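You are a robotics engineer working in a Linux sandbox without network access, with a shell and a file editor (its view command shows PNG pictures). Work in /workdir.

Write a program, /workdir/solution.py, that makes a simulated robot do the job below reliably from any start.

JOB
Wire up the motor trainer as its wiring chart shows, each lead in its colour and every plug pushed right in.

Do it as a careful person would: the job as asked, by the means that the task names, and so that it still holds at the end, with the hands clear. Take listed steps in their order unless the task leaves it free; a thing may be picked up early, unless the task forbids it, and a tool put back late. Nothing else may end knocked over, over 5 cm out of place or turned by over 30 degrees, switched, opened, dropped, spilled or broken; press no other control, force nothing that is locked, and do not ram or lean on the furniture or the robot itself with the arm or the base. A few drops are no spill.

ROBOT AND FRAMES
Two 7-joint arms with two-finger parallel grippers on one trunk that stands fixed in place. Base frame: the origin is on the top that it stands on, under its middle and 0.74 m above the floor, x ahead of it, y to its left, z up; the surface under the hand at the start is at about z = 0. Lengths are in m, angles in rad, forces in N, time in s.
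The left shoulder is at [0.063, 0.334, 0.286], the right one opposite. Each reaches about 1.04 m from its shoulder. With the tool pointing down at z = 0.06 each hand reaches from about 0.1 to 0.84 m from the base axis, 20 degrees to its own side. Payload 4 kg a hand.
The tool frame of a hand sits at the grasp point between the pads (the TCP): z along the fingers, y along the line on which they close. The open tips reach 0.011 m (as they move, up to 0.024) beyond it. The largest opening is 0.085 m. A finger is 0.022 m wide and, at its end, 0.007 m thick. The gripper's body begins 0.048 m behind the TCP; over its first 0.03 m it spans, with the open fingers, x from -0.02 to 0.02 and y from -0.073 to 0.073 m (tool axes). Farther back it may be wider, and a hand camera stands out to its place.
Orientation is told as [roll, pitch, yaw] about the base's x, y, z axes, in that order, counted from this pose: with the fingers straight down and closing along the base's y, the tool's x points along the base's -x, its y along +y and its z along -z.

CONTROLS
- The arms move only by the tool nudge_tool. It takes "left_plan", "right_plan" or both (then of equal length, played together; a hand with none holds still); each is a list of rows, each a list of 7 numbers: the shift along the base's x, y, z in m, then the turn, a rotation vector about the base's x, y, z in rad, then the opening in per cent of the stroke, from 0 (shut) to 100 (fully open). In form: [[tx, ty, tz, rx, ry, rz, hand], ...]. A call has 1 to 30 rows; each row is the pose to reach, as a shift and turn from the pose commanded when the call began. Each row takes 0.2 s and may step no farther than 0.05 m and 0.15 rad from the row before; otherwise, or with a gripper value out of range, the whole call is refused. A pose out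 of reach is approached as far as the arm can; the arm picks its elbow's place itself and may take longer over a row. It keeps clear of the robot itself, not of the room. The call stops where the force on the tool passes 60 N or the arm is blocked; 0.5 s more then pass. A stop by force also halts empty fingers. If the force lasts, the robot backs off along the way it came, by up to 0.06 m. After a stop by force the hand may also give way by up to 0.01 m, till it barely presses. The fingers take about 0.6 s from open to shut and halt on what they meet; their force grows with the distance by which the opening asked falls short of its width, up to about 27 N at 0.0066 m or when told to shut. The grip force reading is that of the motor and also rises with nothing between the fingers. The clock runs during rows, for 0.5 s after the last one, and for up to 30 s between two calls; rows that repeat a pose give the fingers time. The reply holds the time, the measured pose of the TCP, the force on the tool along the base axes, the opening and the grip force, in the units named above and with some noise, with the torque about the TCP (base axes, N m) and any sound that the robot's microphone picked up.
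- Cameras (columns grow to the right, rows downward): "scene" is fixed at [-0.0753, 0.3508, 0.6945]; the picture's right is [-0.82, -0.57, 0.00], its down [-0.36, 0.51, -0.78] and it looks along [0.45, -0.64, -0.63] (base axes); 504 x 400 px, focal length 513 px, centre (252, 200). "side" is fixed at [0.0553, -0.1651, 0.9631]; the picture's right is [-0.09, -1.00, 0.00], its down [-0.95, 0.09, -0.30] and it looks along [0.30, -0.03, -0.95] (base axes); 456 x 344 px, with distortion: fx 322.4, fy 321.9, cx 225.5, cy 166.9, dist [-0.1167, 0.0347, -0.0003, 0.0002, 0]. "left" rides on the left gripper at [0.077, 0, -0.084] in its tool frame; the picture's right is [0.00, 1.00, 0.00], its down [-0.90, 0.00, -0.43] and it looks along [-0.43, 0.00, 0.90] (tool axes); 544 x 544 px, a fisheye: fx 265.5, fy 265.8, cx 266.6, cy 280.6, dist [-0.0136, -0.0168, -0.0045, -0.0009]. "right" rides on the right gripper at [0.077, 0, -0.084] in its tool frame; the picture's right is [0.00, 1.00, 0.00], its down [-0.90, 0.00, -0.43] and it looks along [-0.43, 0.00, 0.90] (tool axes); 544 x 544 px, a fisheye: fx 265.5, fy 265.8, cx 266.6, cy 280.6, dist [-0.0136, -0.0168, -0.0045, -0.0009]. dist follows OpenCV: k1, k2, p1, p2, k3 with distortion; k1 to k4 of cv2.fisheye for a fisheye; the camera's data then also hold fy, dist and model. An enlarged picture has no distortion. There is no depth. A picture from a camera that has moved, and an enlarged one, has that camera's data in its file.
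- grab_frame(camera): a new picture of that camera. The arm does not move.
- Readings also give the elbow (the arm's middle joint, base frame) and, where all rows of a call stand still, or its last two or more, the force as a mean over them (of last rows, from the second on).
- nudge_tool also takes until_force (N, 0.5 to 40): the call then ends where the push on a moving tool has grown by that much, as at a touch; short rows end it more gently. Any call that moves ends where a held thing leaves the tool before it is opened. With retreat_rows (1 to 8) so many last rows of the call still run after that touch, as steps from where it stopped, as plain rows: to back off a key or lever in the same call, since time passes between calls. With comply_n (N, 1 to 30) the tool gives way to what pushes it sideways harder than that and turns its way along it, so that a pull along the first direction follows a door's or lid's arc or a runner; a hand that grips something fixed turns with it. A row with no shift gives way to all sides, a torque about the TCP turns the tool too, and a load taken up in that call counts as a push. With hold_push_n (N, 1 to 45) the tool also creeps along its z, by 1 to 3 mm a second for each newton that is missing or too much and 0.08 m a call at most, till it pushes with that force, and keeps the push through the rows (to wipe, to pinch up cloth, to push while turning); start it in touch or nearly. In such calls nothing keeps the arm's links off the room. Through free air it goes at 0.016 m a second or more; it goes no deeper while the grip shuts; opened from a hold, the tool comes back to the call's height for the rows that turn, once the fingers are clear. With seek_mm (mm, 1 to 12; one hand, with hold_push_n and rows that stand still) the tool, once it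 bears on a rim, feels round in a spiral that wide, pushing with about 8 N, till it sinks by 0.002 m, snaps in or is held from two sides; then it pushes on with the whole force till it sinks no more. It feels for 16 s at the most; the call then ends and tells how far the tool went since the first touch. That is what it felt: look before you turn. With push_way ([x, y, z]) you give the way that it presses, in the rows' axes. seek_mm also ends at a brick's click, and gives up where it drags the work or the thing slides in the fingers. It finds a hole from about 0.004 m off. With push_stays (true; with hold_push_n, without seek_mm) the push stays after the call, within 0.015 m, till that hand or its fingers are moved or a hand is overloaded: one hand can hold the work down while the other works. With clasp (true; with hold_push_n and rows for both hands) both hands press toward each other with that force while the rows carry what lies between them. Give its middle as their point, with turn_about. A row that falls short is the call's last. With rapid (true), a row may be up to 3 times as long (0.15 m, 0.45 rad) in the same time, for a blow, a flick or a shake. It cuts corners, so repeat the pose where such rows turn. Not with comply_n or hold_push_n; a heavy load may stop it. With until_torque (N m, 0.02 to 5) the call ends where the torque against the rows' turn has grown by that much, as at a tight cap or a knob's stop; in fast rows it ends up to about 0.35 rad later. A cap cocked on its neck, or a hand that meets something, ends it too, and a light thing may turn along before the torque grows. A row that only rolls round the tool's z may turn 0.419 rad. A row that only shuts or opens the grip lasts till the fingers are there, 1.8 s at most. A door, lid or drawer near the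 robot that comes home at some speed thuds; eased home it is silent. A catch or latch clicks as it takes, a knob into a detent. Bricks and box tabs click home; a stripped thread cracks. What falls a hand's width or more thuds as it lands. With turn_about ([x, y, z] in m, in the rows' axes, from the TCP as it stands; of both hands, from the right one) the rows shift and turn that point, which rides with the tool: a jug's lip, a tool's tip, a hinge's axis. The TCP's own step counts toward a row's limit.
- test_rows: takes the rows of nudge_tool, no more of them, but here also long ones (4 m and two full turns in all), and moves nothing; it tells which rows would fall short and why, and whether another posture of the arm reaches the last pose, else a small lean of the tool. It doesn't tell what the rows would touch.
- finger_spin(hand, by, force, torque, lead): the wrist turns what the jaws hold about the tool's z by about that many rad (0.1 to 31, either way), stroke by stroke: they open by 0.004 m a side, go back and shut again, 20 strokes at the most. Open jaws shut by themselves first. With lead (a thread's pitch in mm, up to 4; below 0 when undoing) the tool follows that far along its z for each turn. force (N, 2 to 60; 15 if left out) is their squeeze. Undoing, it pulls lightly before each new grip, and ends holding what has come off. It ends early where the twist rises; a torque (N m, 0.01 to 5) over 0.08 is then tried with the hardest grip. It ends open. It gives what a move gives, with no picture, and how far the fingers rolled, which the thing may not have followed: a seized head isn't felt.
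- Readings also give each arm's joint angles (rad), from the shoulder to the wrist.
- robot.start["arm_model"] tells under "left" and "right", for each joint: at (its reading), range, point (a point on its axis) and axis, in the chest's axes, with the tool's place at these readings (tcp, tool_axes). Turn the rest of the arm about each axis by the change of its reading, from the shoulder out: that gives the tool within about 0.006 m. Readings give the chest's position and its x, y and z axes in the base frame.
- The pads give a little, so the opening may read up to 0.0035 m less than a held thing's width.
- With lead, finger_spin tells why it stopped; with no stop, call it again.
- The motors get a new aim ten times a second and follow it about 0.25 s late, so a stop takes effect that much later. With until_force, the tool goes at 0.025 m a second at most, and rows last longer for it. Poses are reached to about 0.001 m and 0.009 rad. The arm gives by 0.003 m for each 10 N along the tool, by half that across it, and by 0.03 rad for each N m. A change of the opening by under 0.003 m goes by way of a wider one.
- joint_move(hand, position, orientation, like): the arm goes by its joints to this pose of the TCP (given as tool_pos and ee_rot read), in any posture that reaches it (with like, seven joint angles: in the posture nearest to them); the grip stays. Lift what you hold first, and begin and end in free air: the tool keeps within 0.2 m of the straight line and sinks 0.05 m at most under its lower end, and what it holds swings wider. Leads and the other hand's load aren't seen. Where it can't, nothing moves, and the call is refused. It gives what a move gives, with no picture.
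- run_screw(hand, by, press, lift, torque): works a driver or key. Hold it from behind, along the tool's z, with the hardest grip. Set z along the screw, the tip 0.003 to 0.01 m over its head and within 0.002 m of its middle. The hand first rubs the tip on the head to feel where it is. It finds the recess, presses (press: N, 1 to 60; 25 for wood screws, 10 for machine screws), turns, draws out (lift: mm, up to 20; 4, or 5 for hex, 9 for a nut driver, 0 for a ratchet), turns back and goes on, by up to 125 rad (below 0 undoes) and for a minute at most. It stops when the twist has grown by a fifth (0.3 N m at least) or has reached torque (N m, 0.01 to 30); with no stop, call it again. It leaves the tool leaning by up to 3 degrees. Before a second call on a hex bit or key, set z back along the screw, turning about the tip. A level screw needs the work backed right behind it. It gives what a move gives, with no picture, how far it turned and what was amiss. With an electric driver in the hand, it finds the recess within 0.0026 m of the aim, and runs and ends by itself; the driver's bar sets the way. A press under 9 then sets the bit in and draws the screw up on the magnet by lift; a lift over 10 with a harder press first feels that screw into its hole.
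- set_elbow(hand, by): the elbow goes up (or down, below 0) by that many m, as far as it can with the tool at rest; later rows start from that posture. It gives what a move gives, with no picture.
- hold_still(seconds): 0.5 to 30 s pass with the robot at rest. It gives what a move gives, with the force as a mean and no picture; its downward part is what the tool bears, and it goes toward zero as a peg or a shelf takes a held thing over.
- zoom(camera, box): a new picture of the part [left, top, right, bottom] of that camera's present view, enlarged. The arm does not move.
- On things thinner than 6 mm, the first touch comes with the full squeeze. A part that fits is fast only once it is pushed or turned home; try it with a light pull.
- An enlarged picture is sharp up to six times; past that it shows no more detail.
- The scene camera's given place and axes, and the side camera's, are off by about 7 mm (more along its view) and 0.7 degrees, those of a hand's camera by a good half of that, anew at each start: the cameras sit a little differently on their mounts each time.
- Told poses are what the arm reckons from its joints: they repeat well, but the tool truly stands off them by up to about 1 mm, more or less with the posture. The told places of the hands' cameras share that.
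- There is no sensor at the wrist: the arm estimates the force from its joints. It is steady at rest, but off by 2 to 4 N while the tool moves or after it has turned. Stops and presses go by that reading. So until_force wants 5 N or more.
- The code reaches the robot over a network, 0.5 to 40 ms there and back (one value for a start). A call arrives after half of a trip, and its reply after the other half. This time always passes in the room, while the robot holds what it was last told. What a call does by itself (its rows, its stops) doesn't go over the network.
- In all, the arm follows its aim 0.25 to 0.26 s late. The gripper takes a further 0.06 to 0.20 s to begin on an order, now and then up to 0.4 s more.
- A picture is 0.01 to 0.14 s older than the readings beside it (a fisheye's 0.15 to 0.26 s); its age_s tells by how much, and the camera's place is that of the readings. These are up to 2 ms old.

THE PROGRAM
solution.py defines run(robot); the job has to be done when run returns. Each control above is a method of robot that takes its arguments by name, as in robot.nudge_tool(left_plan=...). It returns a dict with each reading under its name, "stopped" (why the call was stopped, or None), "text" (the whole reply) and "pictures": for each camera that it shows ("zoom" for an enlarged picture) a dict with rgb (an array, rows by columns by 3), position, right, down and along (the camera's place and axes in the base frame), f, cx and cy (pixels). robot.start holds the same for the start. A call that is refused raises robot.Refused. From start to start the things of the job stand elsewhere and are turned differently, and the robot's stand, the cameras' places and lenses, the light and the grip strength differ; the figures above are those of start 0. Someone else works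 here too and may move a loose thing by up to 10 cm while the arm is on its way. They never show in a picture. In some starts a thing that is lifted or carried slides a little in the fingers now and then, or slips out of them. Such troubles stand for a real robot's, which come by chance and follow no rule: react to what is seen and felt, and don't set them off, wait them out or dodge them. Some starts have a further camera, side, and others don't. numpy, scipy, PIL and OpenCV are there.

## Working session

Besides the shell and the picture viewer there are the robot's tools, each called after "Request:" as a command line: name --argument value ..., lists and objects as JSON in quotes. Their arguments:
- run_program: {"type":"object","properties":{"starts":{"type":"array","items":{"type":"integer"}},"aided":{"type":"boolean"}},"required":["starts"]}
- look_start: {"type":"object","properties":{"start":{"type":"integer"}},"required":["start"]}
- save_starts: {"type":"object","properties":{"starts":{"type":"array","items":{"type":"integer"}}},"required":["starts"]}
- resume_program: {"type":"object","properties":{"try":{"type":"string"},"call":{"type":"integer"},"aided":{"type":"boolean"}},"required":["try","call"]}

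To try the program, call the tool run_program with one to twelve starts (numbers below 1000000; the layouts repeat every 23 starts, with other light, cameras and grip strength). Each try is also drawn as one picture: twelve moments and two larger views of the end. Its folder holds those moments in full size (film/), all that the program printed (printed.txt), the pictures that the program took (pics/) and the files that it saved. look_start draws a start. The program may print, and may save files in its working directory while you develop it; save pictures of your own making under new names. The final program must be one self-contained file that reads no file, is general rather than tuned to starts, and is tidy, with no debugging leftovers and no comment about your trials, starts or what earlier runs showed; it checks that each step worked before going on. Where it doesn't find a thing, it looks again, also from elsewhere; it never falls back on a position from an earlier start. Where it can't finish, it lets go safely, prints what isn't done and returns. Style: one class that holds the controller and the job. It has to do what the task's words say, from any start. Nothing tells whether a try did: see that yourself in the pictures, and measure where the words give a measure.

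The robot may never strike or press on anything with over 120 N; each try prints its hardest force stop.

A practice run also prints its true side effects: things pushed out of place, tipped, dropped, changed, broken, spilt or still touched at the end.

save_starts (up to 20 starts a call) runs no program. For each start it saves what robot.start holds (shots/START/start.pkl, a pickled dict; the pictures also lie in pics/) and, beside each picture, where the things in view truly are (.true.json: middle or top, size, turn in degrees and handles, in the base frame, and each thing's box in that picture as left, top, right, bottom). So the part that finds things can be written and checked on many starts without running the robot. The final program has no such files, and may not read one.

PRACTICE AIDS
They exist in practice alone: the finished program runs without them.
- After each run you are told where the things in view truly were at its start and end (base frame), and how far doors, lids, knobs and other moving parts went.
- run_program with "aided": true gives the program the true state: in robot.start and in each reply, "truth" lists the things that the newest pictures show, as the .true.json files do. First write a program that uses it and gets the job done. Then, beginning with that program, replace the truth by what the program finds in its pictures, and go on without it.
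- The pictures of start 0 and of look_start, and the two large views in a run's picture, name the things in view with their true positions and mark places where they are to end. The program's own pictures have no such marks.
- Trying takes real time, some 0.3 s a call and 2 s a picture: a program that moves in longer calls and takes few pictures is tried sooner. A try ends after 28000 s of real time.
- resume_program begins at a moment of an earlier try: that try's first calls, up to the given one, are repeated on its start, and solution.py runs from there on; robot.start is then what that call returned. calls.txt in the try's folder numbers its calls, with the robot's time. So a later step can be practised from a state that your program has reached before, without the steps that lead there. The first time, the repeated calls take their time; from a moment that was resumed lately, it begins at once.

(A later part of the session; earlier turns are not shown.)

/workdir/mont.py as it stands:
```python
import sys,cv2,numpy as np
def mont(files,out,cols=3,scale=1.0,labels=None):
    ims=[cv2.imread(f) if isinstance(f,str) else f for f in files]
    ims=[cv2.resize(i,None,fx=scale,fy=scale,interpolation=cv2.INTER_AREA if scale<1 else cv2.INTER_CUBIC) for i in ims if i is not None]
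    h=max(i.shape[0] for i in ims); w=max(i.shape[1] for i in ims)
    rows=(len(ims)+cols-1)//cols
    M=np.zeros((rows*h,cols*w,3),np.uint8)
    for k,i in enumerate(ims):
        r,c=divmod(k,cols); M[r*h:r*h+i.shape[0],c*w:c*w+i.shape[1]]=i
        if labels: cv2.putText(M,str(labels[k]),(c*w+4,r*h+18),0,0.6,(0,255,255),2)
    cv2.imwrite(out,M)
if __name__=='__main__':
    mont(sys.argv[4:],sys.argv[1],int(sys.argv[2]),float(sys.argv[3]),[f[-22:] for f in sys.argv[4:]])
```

View /workdir/v/a.png

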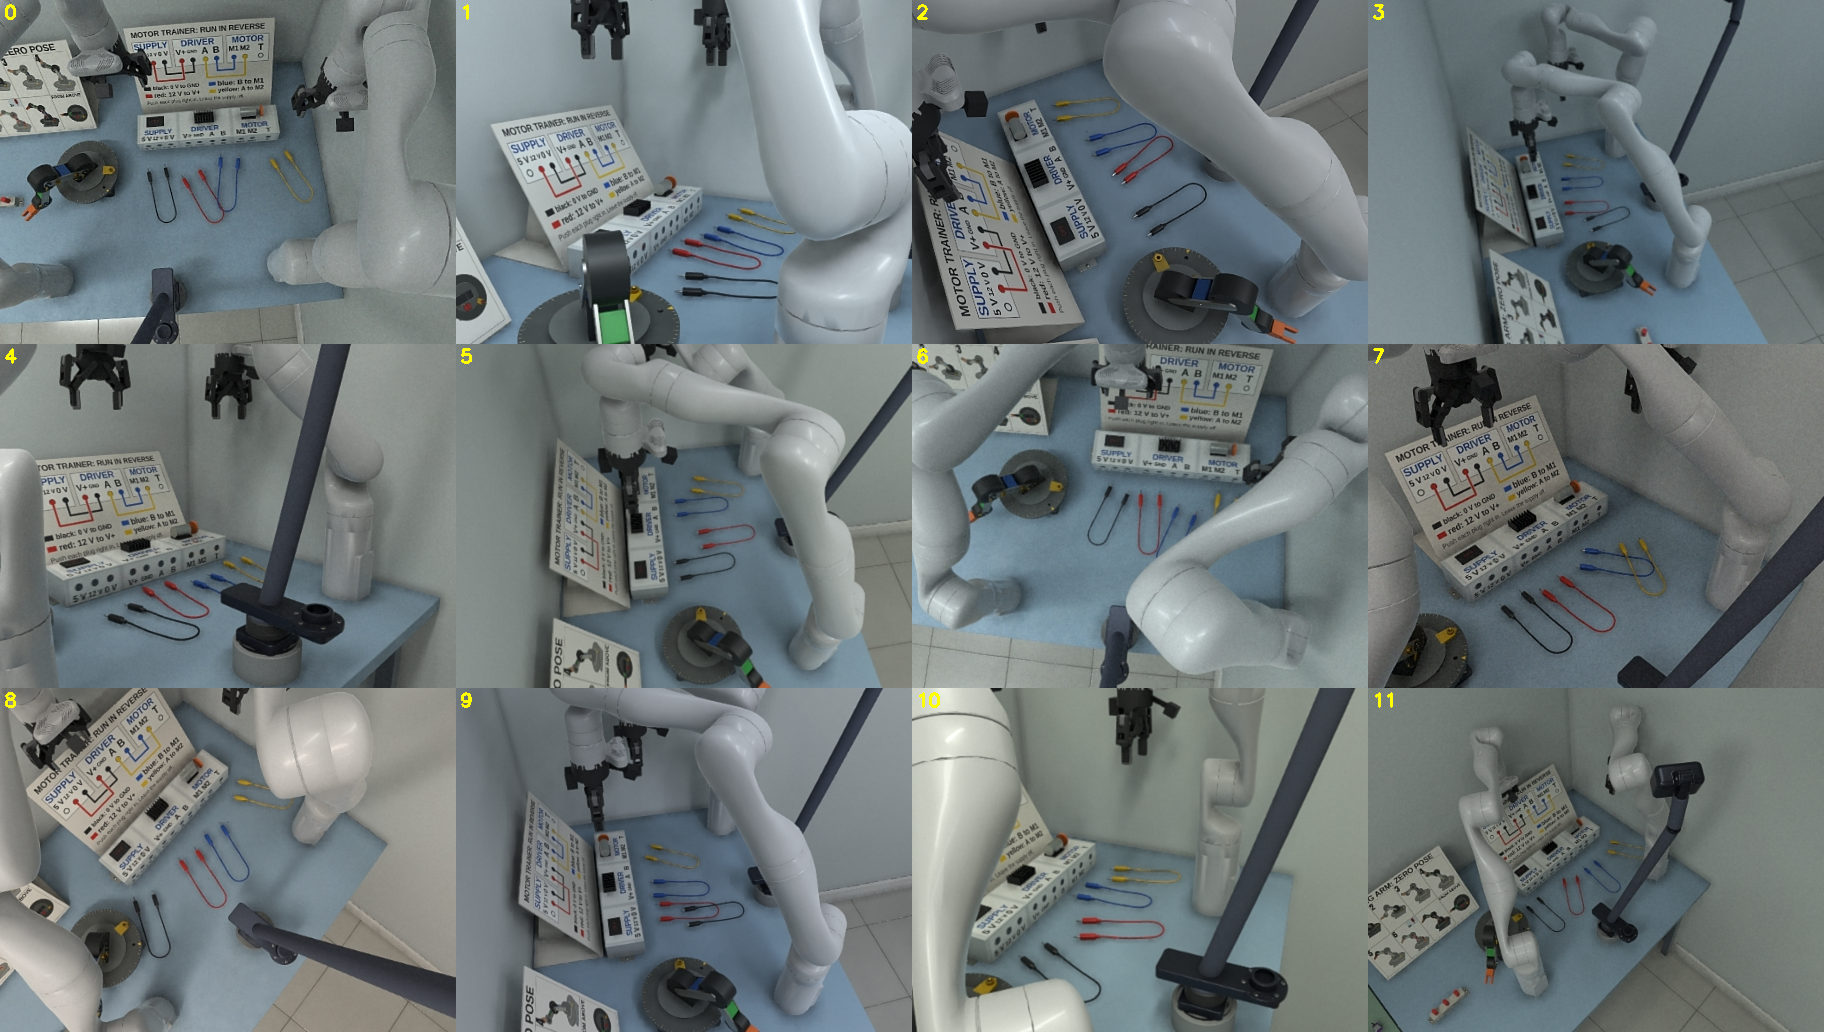

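View /workdir/v/b.png

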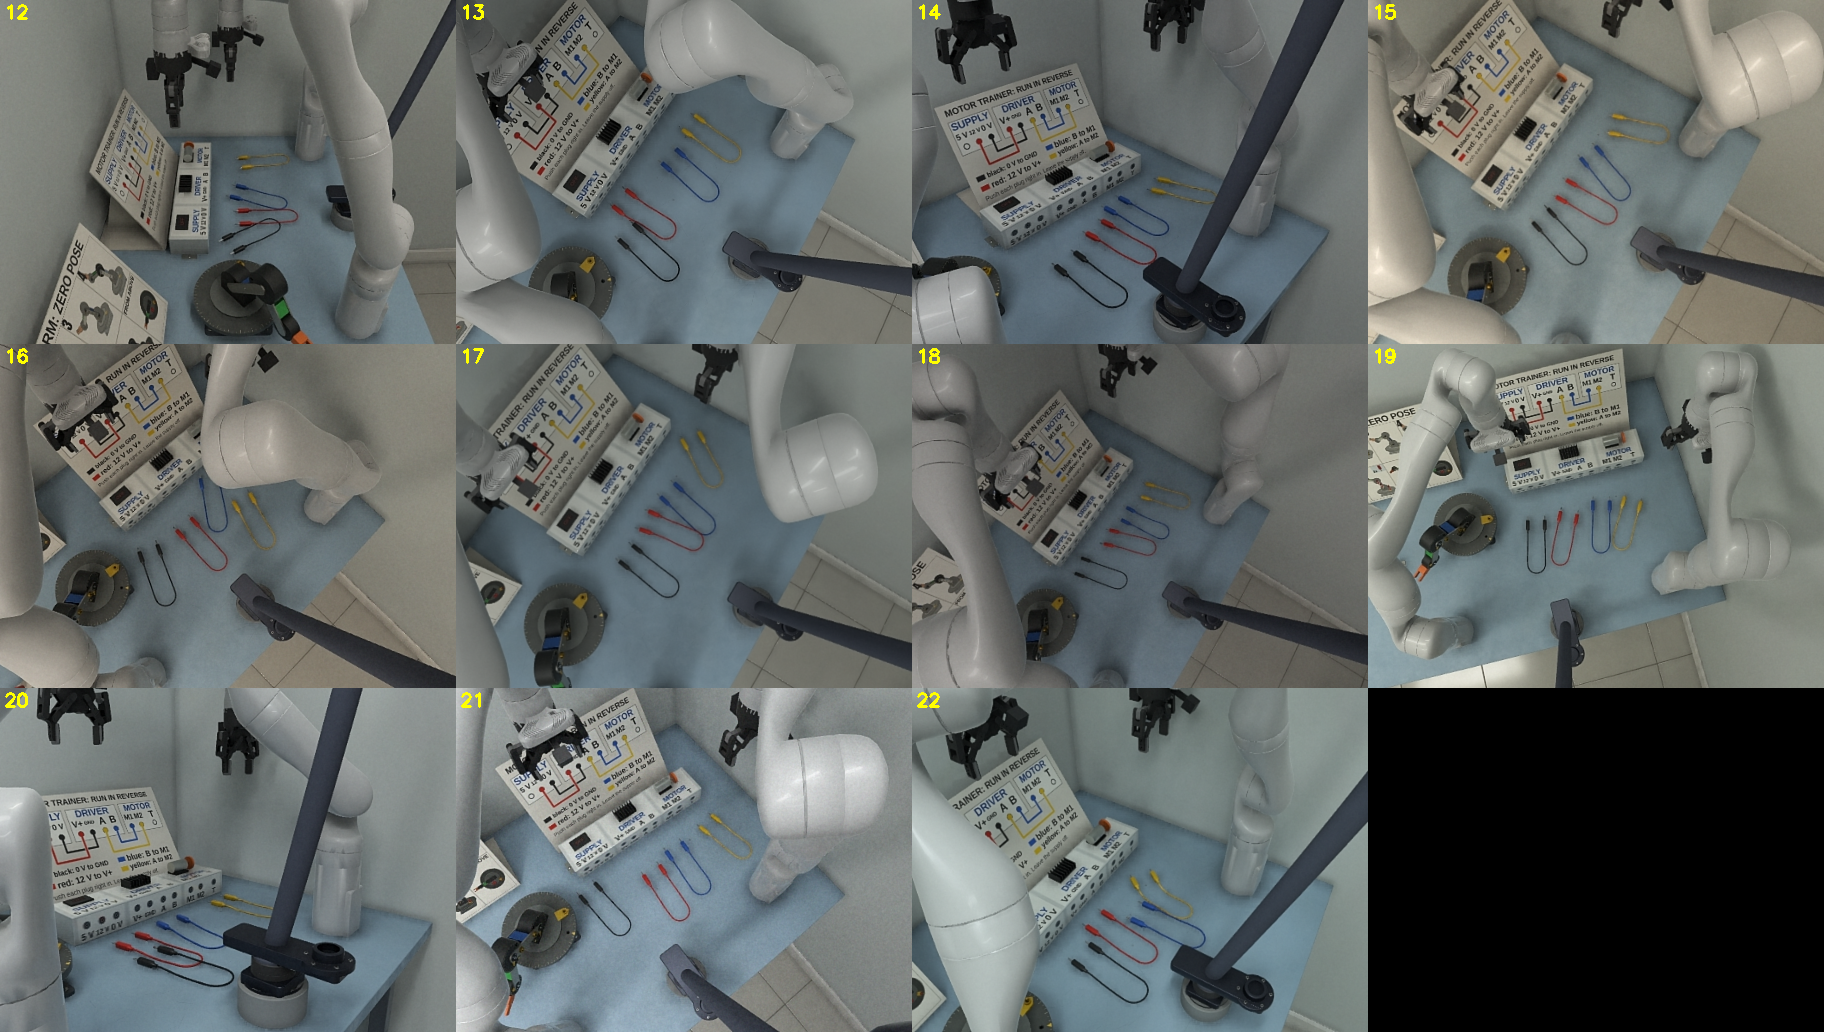

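View /workdir/v/c.png

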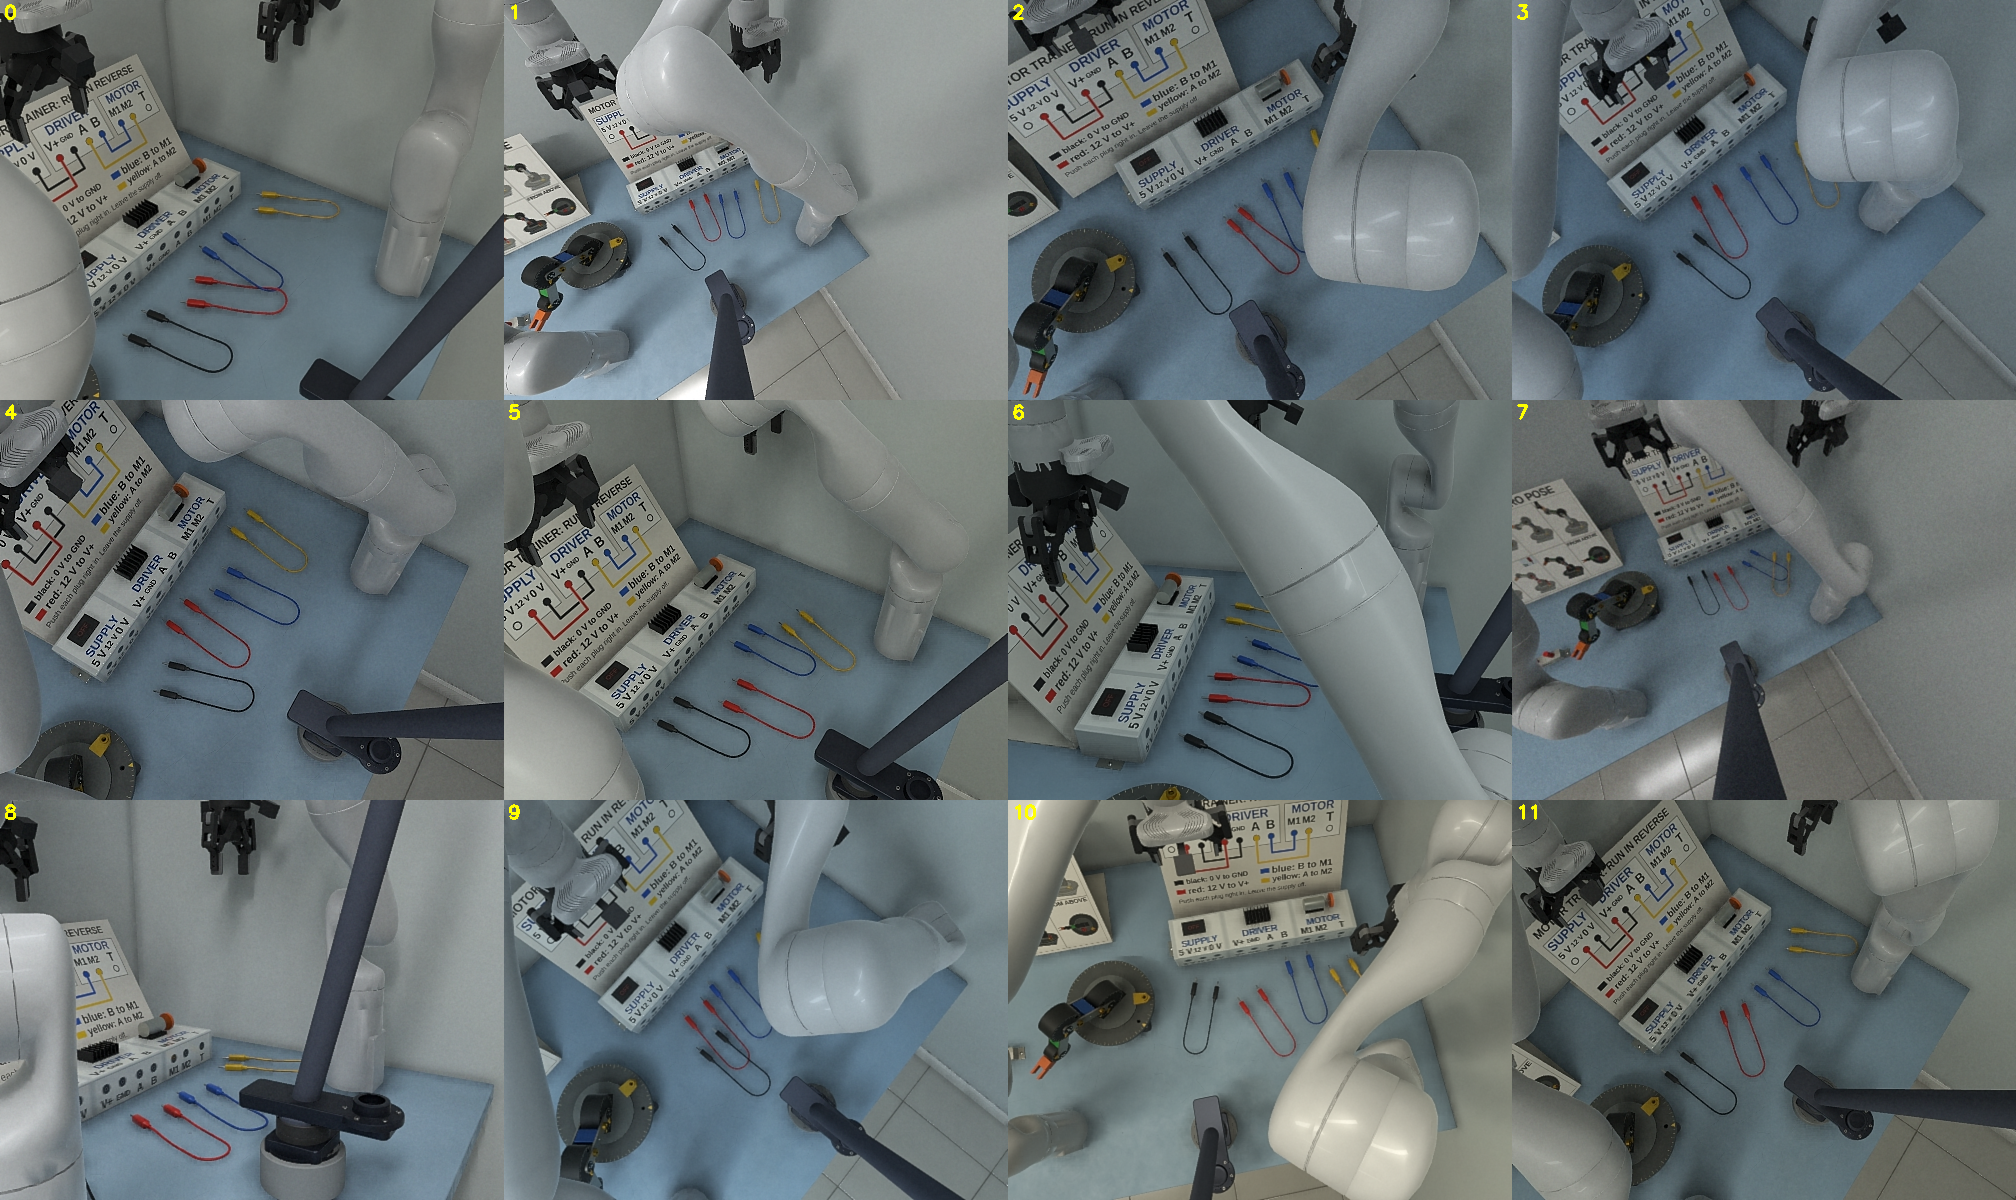

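View /workdir/v/d.png

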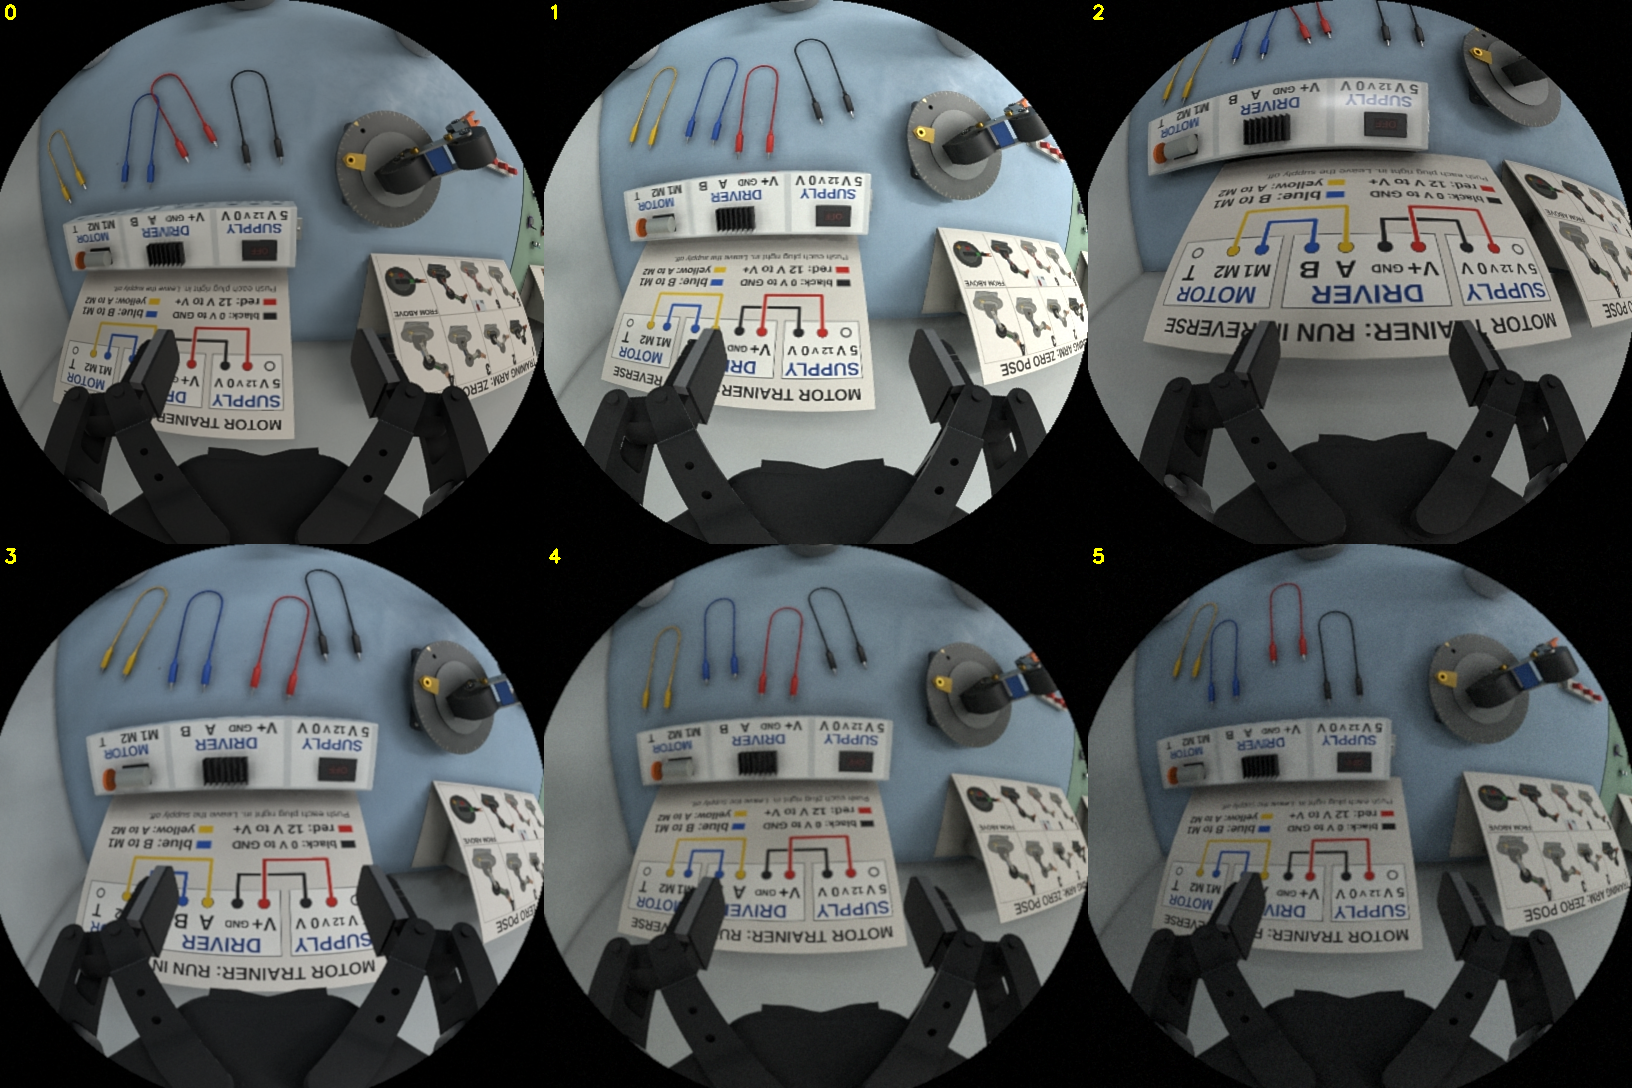

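```bash
cd /workdir; python3 -c "
from mont import *
import cv2
mont([cv2.imread(f'shots/{i}/pics/000_left.png')[::-1,::-1] for i in range(6,18)],'v/d.png',4,0.9,list(range(6,18)))
mont([cv2.imread(f'shots/{i}/pics/000_left.png')[::-1,::-1] for i in range(18,23)],'v/e.png',3,1,list(range(18,23)))
import json,pickle,numpy as np
for i in range(23):
    T={}
    for c in ['scene','side','left','right']:
        try: d=json.load(open(f'shots/{i}/pics/000_{c}.true.json'))
        except: continue
        for t in d['things']: T[(t['name'],tuple(t['centre']))]=t
    s=pickle.load(open(f'shots/{i}/start.pkl','rb'))
    print(i,'L',s['left_tool_pos'],s['left_ee_rot'],'R',s['right_tool_pos'],s['right_ee_rot'],s['chest position'])
    print('   ',' | '.join(f\"{k[0][:3]} {k[1][0]:.3f},{k[1][1]:.3f},{k[1][2]:.3f} {t['yaw']:.0f}\" for k,t in sorted(T.items()) if 'plug' in k[0]))
    print('   ',[(k,t.get('yaw')) for k,t in T.items() if 'plug' not in k[0] and 'lead' not in k[0] and 'arm' not in k[0][-4:]])
"
```

```text
0 L [0.4592, 0.0283, 0.3695] [0.0, 0.0, 0.002] R [0.3681, -0.3997, 0.3437] [0.0, 0.0, 0.0] [0.0, -0.0001, 0.2858]
    bla 0.357,0.050,0.006 -80 | bla 0.366,-0.004,0.006 -80 | blu 0.378,-0.229,0.006 -100 | blu 0.386,-0.175,0.006 -97 | red 0.327,-0.063,0.006 -64 | red 0.350,-0.113,0.006 -65 | yel 0.367,-0.341,0.006 -63 | yel 0.391,-0.389,0.006 -63
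    [(('training arm turntable', (0.375, 0.234, 0.079)), None), (('wiring chart', (0.647, -0.145, 0.133)), -90.0)]
1 L [0.4582, 0.0386, 0.3873] [0.0, 0.001, -0.002] R [0.3563, -0.2907, 0.3781] [0.0, 0.0, 0.0] [0.0, -0.0, 0.2858]
    bla 0.274,0.096,0.006 -73 | bla 0.290,0.044,0.006 -73 | blu 0.301,-0.186,0.006 -105 | blu 0.315,-0.134,0.006 -105 | red 0.343,-0.091,0.006 -95 | red 0.348,-0.037,0.006 -95 | yel 0.281,-0.323,0.006 -110 | yel 0.299,-0.272,0.006 -110
    [(('wiring chart', (0.597, -0.095, 0.133)), -90.0), (('training arm turntable', (0.325, 0.284, 0.079)), None)]
2 L [0.5435, -0.0146, 0.3225] [0.0, 0.0, 0.0] R [0.299, -0.3493, 0.2988] [0.0, 0.0, 0.002] [-0.0001, 0.0, 0.2858]
    bla 0.231,0.080,0.006 -83 | bla 0.237,0.026,0.006 -83 | blu 0.245,-0.217,0.006 -98 | blu 0.249,-0.167,0.006 -94 | red 0.222,-0.067,0.006 -74 | red 0.232,-0.100,0.006 -71 | yel 0.280,-0.367,0.006 -107 | yel 0.295,-0.315,0.006 -107
    [(('wiring chart', (0.54, -0.02, 0.133)), -89.0), (('training arm turntable', (0.275, 0.234, 0.079)), None)]
3 L [0.453, -0.0804, 0.3294] [-0.002, -0.002, 0.0] R [0.2852, -0.3605, 0.3396] [0.0, -0.002, 0.002] [-0.0, -0.0001, 0.2859]
    bla 0.272,0.058,0.006 -81 | bla 0.281,0.005,0.006 -81 | blu 0.319,-0.224,0.006 -100 | blu 0.328,-0.171,0.006 -100 | red 0.338,-0.096,0.006 -102 | red 0.349,-0.044,0.006 -102 | yel 0.266,-0.351,0.006 -117 | yel 0.290,-0.303,0.006 -117
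    [(('wiring chart', (0.597, -0.145, 0.133)), -90.0), (('training arm turntable', (0.325, 0.234, 0.079)), None)]
4 L [0.46, -0.0033, 0.3877] [0.0, 0.0, 0.002] R [0.4178, -0.3474, 0.3666] [0.0, 0.0, 0.001] [-0.0002, -0.0, 0.2857]
    bla 0.283,0.083,0.006 -74 | bla 0.298,0.032,0.006 -74 | blu 0.300,-0.135,0.006 -87 | blu 0.303,-0.189,0.006 -87 | red 0.340,-0.086,0.006 -96 | red 0.346,-0.032,0.006 -96 | yel 0.335,-0.323,0.006 -99 | yel 0.344,-0.270,0.006 -99
    [(('wiring chart', (0.594, -0.093, 0.133)), -88.0), (('training arm turntable', (0.325, 0.284, 0.079)), None)]
5 L [0.455, 0.0653, 0.3879] [0.0, 0.0, 0.002] R [0.4037, -0.3639, 0.3507] [0.0, 0.0, 0.002] [0.0001, 0.0001, 0.286]
    bla 0.343,0.076,0.006 -83 | bla 0.349,0.022,0.006 -83 | blu 0.327,-0.148,0.006 -88 | blu 0.328,-0.202,0.006 -88 | red 0.265,-0.020,0.006 -85 | red 0.270,-0.074,0.006 -85 | yel 0.253,-0.291,0.006 -106 | yel 0.268,-0.239,0.006 -106
    [(('wiring chart', (0.598, -0.056, 0.133)), -89.0), (('training arm turntable', (0.325, 0.284, 0.079)), None)]
6 L [0.5431, 0.028, 0.2867] [0.0, 0.0, 0.0] R [0.3586, -0.288, 0.3093] [0.002, -0.002, 0.002] [0.0001, -0.0001, 0.2859]
    bla 0.366,0.023,0.006 -109 | bla 0.384,0.074,0.006 -109 | blu 0.323,-0.174,0.006 -110 | blu 0.341,-0.123,0.006 -109 | red 0.369,-0.020,0.006 -86 | red 0.372,-0.074,0.006 -86 | yel 0.382,-0.294,0.006 -98 | yel 0.390,-0.240,0.006 -98
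    [(('wiring chart', (0.647, -0.095, 0.133)), -90.0), (('training arm turntable', (0.375, 0.284, 0.079)), None)]
7 L [0.4592, -0.0094, 0.3791] [0.0, 0.0, -0.003] R [0.3652, -0.4021, 0.3332] [0.0, 0.0, 0.0] [-0.0001, -0.0, 0.2857]
    bla 0.370,-0.023,0.006 -90 | bla 0.370,0.031,0.006 -90 | blu 0.341,-0.174,0.006 -57 | blu 0.370,-0.220,0.006 -56 | red 0.341,-0.058,0.006 -87 | red 0.344,-0.112,0.006 -87 | yel 0.294,-0.326,0.006 -119 | yel 0.321,-0.282,0.006 -120
    [(('wiring chart', (0.647, -0.145, 0.133)), -90.0), (('training arm turntable', (0.375, 0.234, 0.079)), None)]
8 L [0.5428, -0.0183, 0.3233] [0.0, 0.0, 0.0] R [0.3113, -0.3387, 0.3653] [-0.002, 0.0, 0.0] [-0.0001, -0.0001, 0.2857]
    bla 0.265,0.105,0.006 -121 | bla 0.293,0.152,0.006 -121 | blu 0.246,-0.173,0.006 -110 | blu 0.265,-0.122,0.006 -110 | red 0.253,-0.070,0.006 -107 | red 0.269,-0.018,0.006 -107 | yel 0.274,-0.277,0.006 -64 | yel 0.298,-0.326,0.006 -64
    [(('wiring chart', (0.54, -0.096, 0.133)), -90.0)]
9 L [0.4597, -0.0113, 0.3803] [0.0, 0.0, 0.0] R [0.3408, -0.3099, 0.3068] [0.0, -0.002, 0.002] [-0.0, -0.0001, 0.2857]
    bla 0.249,0.062,0.006 -89 | bla 0.250,0.008,0.006 -91 | blu 0.320,-0.114,0.006 -100 | blu 0.329,-0.061,0.006 -100 | red 0.317,-0.025,0.006 -98 | red 0.324,0.029,0.006 -98 | yel 0.302,-0.268,0.006 -120 | yel 0.329,-0.221,0.006 -120
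    [(('wiring chart', (0.597, -0.095, 0.133)), -90.0), (('training arm turntable', (0.325, 0.284, 0.079)), None)]
10 L [0.4553, -0.0672, 0.3883] [0.0, -0.002, 0.0] R [0.2667, -0.3743, 0.3137] [-0.003, 0.002, 0.0] [-0.0, 0.0, 0.2855]
    bla 0.315,-0.056,0.006 -110 | bla 0.334,-0.005,0.006 -110 | blu 0.344,-0.242,0.006 -83 | blu 0.350,-0.296,0.006 -83 | red 0.267,-0.115,0.006 -66 | red 0.288,-0.164,0.006 -66 | yel 0.304,-0.347,0.006 -71 | yel 0.322,-0.398,0.006 -71
    [(('wiring chart', (0.594, -0.199, 0.133)), -92.0), (('training arm turntable', (0.325, 0.184, 0.079)), None)]
11 L [0.5437, 0.0064, 0.2916] [0.0, 0.0, 0.001] R [0.286, -0.3597, 0.309] [0.002, 0.0, 0.0] [-0.0001, -0.0001, 0.2858]
    bla 0.290,0.090,0.006 -90 | bla 0.290,0.144,0.006 -90 | blu 0.250,-0.193,0.006 -94 | blu 0.254,-0.139,0.006 -94 | red 0.252,-0.081,0.006 -124 | red 0.282,-0.036,0.006 -124 | yel 0.248,-0.278,0.006 -60 | yel 0.275,-0.325,0.006 -60
    [(('wiring chart', (0.547, -0.095, 0.133)), -90.0), (('training arm turntable', (0.275, 0.284, 0.079)), None)]
12 L [0.4559, 0.0607, 0.3878] [0.0, 0.0, 0.0] R [0.3328, -0.3164, 0.3115] [-0.003, 0.0, -0.004] [-0.0, 0.0, 0.2858]
    bla 0.318,0.115,0.006 -57 | bla 0.347,0.069,0.006 -57 | blu 0.303,-0.145,0.006 -111 | blu 0.323,-0.094,0.006 -111 | red 0.298,0.018,0.006 -86 | red 0.301,-0.036,0.006 -87 | yel 0.280,-0.244,0.006 -79 | yel 0.290,-0.297,0.006 -79
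    [(('wiring chart', (0.599, -0.099, 0.133)), -90.0), (('training arm turntable', (0.325, 0.284, 0.079)), None)]
13 L [0.5437, 0.0089, 0.3289] [-0.002, -0.002, 0.002] R [0.4205, -0.344, 0.3213] [0.0, 0.0, 0.003] [-0.0001, -0.0001, 0.2859]
    bla 0.279,0.076,0.006 -100 | bla 0.288,0.129,0.006 -100 | blu 0.294,-0.151,0.006 -101 | blu 0.304,-0.098,0.006 -101 | red 0.344,0.012,0.006 -95 | red 0.349,0.065,0.006 -95 | yel 0.302,-0.264,0.006 -96 | yel 0.308,-0.210,0.006 -96
    [(('wiring chart', (0.599, -0.086, 0.133)), -89.0), (('training arm turntable', (0.325, 0.284, 0.079)), None)]
14 L [0.4565, 0.0592, 0.3841] [0.0, 0.0, 0.0] R [0.3218, -0.3278, 0.3832] [0.002, 0.0, 0.0] [-0.0001, 0.0, 0.286]
    bla 0.260,0.076,0.006 -87 | bla 0.263,0.022,0.006 -87 | blu 0.330,-0.130,0.006 -85 | blu 0.335,-0.184,0.006 -85 | red 0.292,-0.038,0.006 -83 | red 0.299,-0.091,0.006 -83 | yel 0.298,-0.270,0.006 -67 | yel 0.319,-0.320,0.006 -67
    [(('wiring chart', (0.589, -0.099, 0.133)), -90.0), (('training arm turntable', (0.325, 0.284, 0.079)), None)]
15 L [0.5425, 0.0216, 0.2903] [-0.001, 0.002, 0.002] R [0.3225, -0.3278, 0.3611] [0.002, 0.0, -0.003] [0.0, -0.0, 0.2859]
    bla 0.290,0.058,0.006 -104 | bla 0.303,0.111,0.006 -104 | blu 0.278,-0.159,0.006 -108 | blu 0.294,-0.108,0.006 -108 | red 0.288,0.015,0.006 -87 | red 0.291,-0.039,0.006 -87 | yel 0.267,-0.223,0.006 -69 | yel 0.286,-0.274,0.006 -69
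    [(('wiring chart', (0.604, -0.107, 0.133)), -90.0), (('training arm turntable', (0.325, 0.284, 0.079)), None)]
16 L [0.4588, 0.0324, 0.372] [0.0, 0.0, 0.0] R [0.3685, -0.2754, 0.3605] [-0.002, 0.0, 0.003] [0.0, 0.0001, 0.2857]
    bla 0.292,0.088,0.006 -112 | bla 0.312,0.138,0.006 -112 | blu 0.325,-0.178,0.006 -123 | blu 0.355,-0.133,0.006 -123 | red 0.283,-0.038,0.006 -91 | red 0.284,0.016,0.006 -91 | yel 0.220,-0.209,0.006 -106 | yel 0.235,-0.157,0.006 -106
    [(('wiring chart', (0.597, -0.095, 0.133)), -90.0), (('training arm turntable', (0.325, 0.284, 0.079)), None)]
17 L [0.5395, 0.0694, 0.3203] [-0.002, -0.002, 0.003] R [0.3296, -0.3213, 0.3163] [-0.002, 0.0, 0.007] [0.0001, 0.0, 0.2858]
    bla 0.335,0.030,0.006 -96 | bla 0.341,0.084,0.006 -96 | blu 0.334,-0.174,0.006 -101 | blu 0.345,-0.121,0.006 -101 | red 0.344,-0.021,0.006 -76 | red 0.351,-0.074,0.006 -82 | yel 0.360,-0.339,0.006 -122 | yel 0.388,-0.293,0.006 -122
    [(('wiring chart', (0.647, -0.095, 0.133)), -90.0), (('training arm turntable', (0.375, 0.284, 0.079)), None)]
18 L [0.4591, 0.0241, 0.3882] [-0.002, 0.0, 0.0] R [0.4551, -0.3587, 0.3609] [0.0, 0.0, 0.0] [0.0001, 0.0001, 0.2859]
    bla 0.330,0.109,0.006 -76 | bla 0.342,0.057,0.006 -76 | blu 0.306,-0.124,0.006 -83 | blu 0.316,-0.171,0.006 -86 | red 0.308,-0.025,0.006 -69 | red 0.320,-0.075,0.006 -71 | yel 0.294,-0.235,0.006 -74 | yel 0.310,-0.287,0.006 -74
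    [(('wiring chart', (0.597, -0.095, 0.133)), -90.0), (('training arm turntable', (0.325, 0.284, 0.079)), None)]
19 L [0.4592, 0.0253, 0.373] [0.0, 0.0, 0.0] R [0.3532, -0.4124, 0.3662] [0.0, 0.002, 0.0] [-0.0001, -0.0002, 0.2858]
    bla 0.322,-0.005,0.006 -103 | bla 0.334,0.048,0.006 -103 | blu 0.331,-0.221,0.006 -105 | blu 0.345,-0.169,0.006 -105 | red 0.314,-0.107,0.006 -115 | red 0.337,-0.058,0.006 -115 | yel 0.305,-0.315,0.006 -120 | yel 0.332,-0.268,0.006 -120
    [(('training arm turntable', (0.375, 0.234, 0.079)), None), (('wiring chart', (0.647, -0.142, 0.133)), -89.0)]
20 L [0.46, -0.0037, 0.3874] [0.0, -0.002, -0.002] R [0.3706, -0.3973, 0.3177] [0.0, 0.0, 0.0] [-0.0, -0.0002, 0.2858]
    bla 0.240,0.033,0.006 -81 | bla 0.248,-0.021,0.006 -81 | blu 0.334,-0.153,0.006 -96 | blu 0.340,-0.099,0.006 -96 | red 0.322,0.018,0.006 -81 | red 0.330,-0.035,0.006 -81 | yel 0.338,-0.273,0.006 -85 | yel 0.342,-0.327,0.006 -85
    [(('wiring chart', (0.597, -0.145, 0.133)), -90.0), (('training arm turntable', (0.325, 0.234, 0.079)), None)]
21 L [0.4589, -0.0282, 0.3837] [0.0, 0.001, 0.002] R [0.2727, -0.3698, 0.3453] [0.0, 0.0, 0.0] [0.0002, -0.0001, 0.2859]
    bla 0.340,0.101,0.006 -83 | bla 0.346,0.048,0.006 -83 | blu 0.297,-0.222,0.006 -94 | blu 0.301,-0.169,0.006 -94 | red 0.278,-0.127,0.006 -93 | red 0.281,-0.073,0.006 -93 | yel 0.304,-0.300,0.006 -79 | yel 0.314,-0.353,0.006 -79
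    [(('wiring chart', (0.598, -0.121, 0.133)), -88.0), (('training arm turntable', (0.325, 0.234, 0.079)), None)]
22 L [0.4599, -0.0113, 0.3884] [0.0, -0.002, 0.0] R [0.3164, -0.3338, 0.321] [0.0, 0.002, 0.0] [0.0, 0.0001, 0.2858]
    bla 0.256,0.018,0.006 -96 | bla 0.261,0.072,0.006 -96 | blu 0.214,-0.088,0.006 -88 | blu 0.215,-0.142,0.006 -88 | red 0.284,-0.070,0.006 -96 | red 0.289,-0.017,0.006 -96 | yel 0.250,-0.233,0.006 -126 | yel 0.282,-0.189,0.006 -126
    [(('wiring chart', (0.55, -0.076, 0.133)), -89.0)]
```

View /workdir/v/d.png

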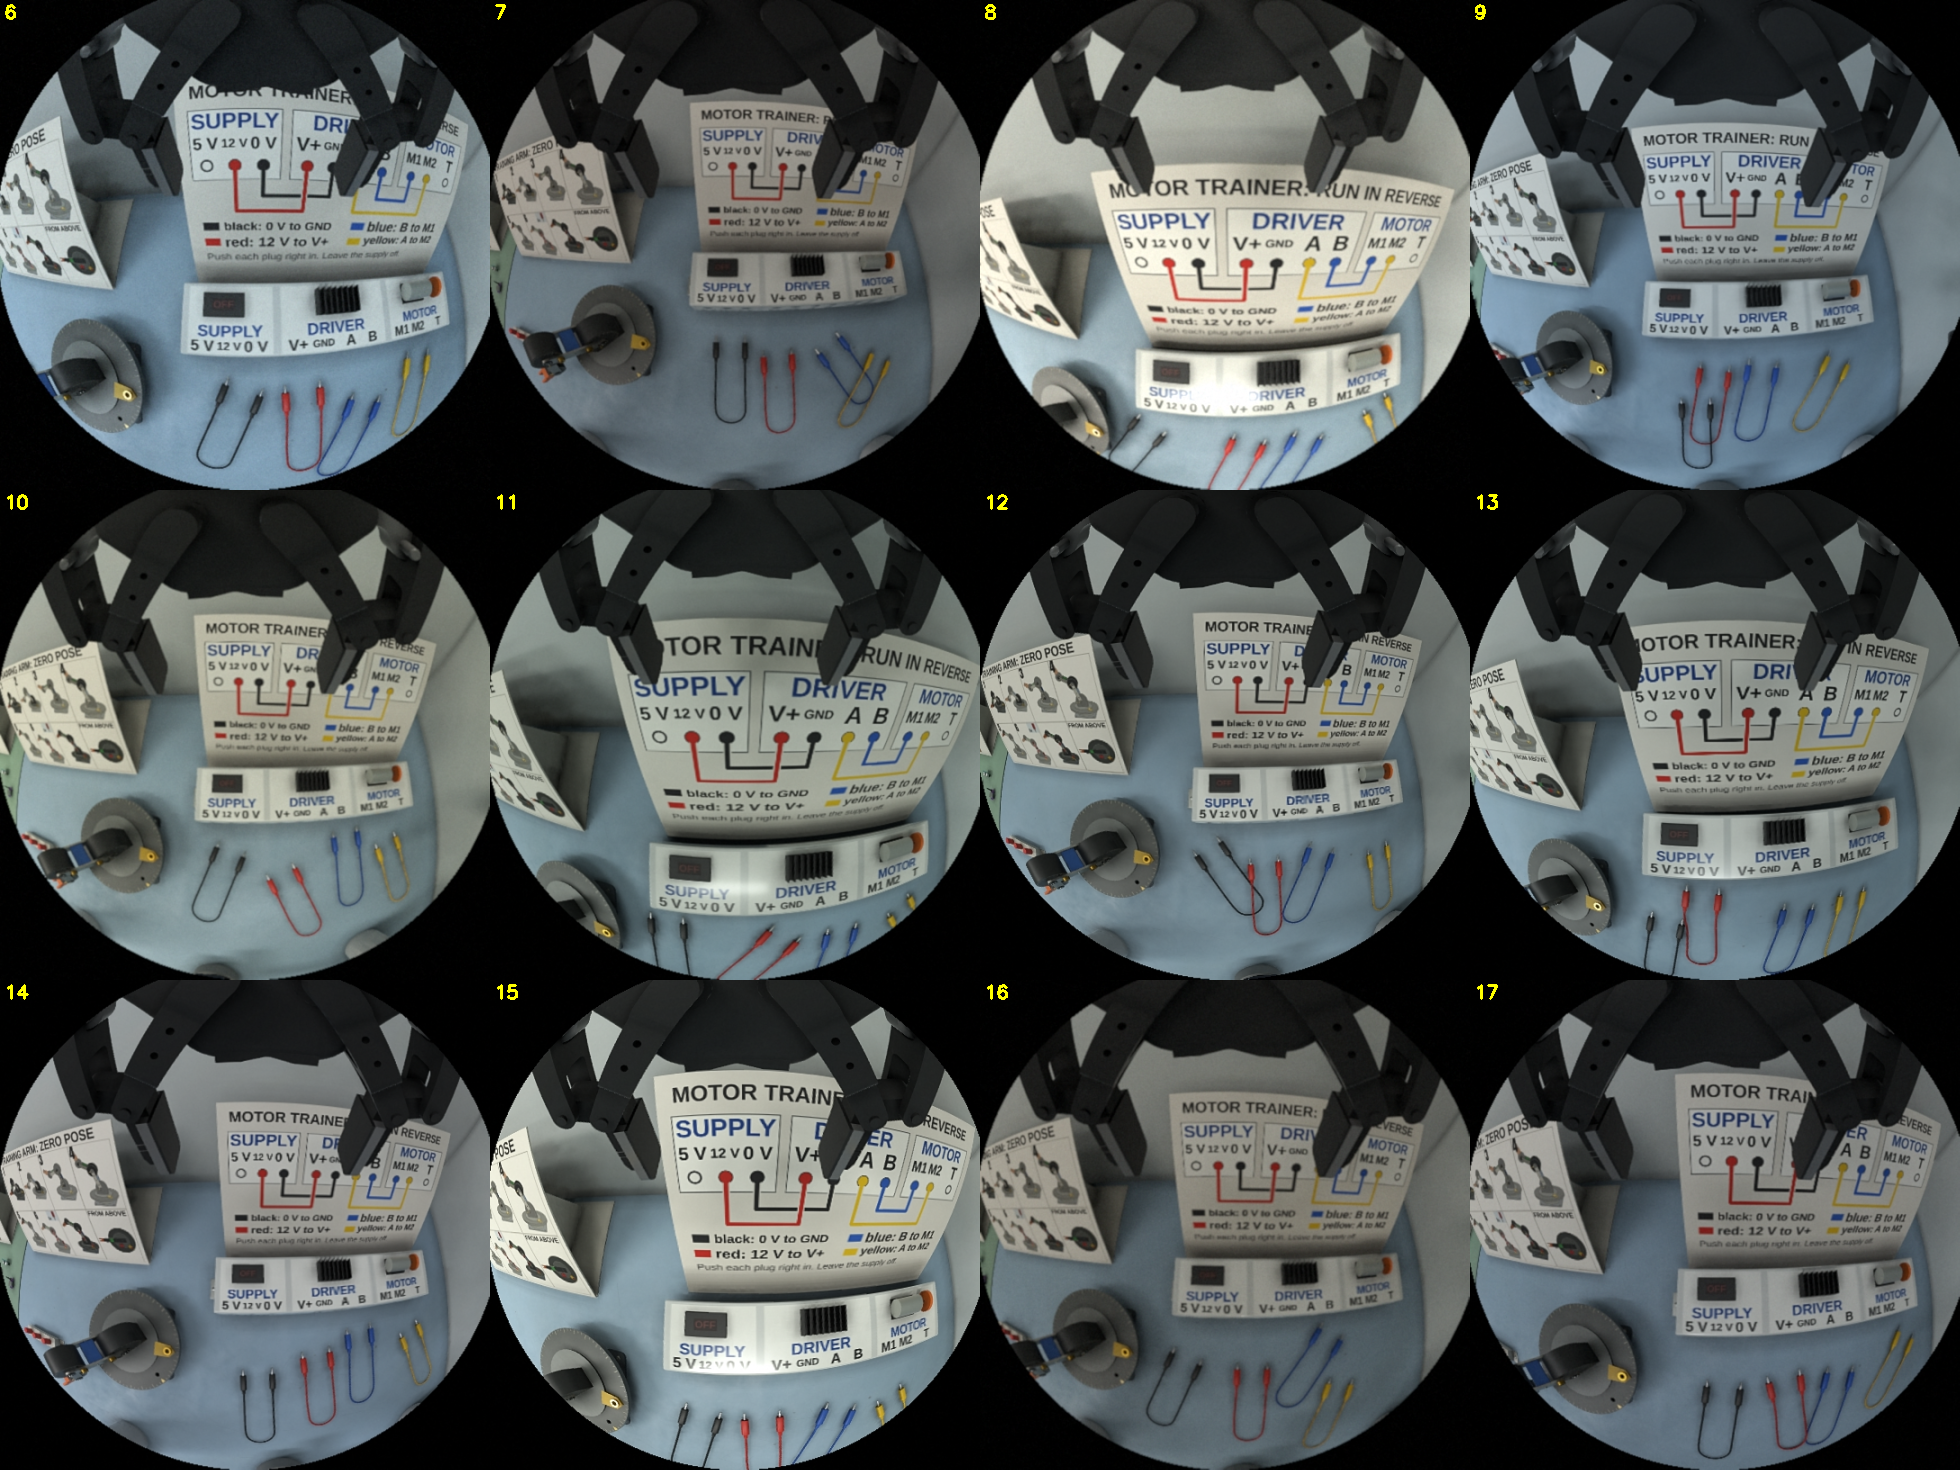

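Request:
look_start --start 4

```text
t: 0.0
left_tool_pos: [0.46, -0.0033, 0.3877]
left_ee_rot: [0.0, 0.0, 0.002]
left_wrist_force: [0.0, 0.0, 0.0]
left_torque: [0.0, 0.0, 0.0]
left_grip_width: 0.0853
left_gripper_force: 0.1
left_joint angles: [0.593, 0.534, -0.211, 0.894, 0.108, 1.724, 2.381]
left_elbow: [0.239, 0.215, 0.6492]
right_tool_pos: [0.4178, -0.3474, 0.3666]
right_ee_rot: [0.0, 0.0, 0.001]
right_wrist_force: [0.0, 0.0, 0.0]
right_torque: [0.0, 0.0, 0.0]
right_grip_width: 0.0853
right_gripper_force: 0.0
right_joint angles: [-2.26, -0.724, -1.211, 1.529, -0.698, 1.838, -2.204]
right_elbow: [0.2329, -0.1051, 0.597]
chest position: [-0.0002, -0.0, 0.2857]
chest axes: [[1.0, 0.0004, 0.0], [-0.0004, 1.0, 0.0], [0.0, 0.0, 1.0]]
pictures: runs/003_start4/pics/000_scene.png, runs/003_start4/pics/000_right.png, runs/003_start4/pics/000_left.png, runs/003_start4/pics/000_side.png
```

```bash
cd /workdir; ls -R runs | head -30; python3 -c "
from mont import *
mont(['runs/003_start4/pics/000_side.png','shots/4/pics/000_side.png'],'v/a.png',2,2.2)
"
```

```text
runs:
003_start4

runs/003_start4:
pics

runs/003_start4/pics:
000_left.json
000_left.png
000_right.json
000_right.png
000_scene.json
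000_scene.png
000_side.json
000_side.png
```

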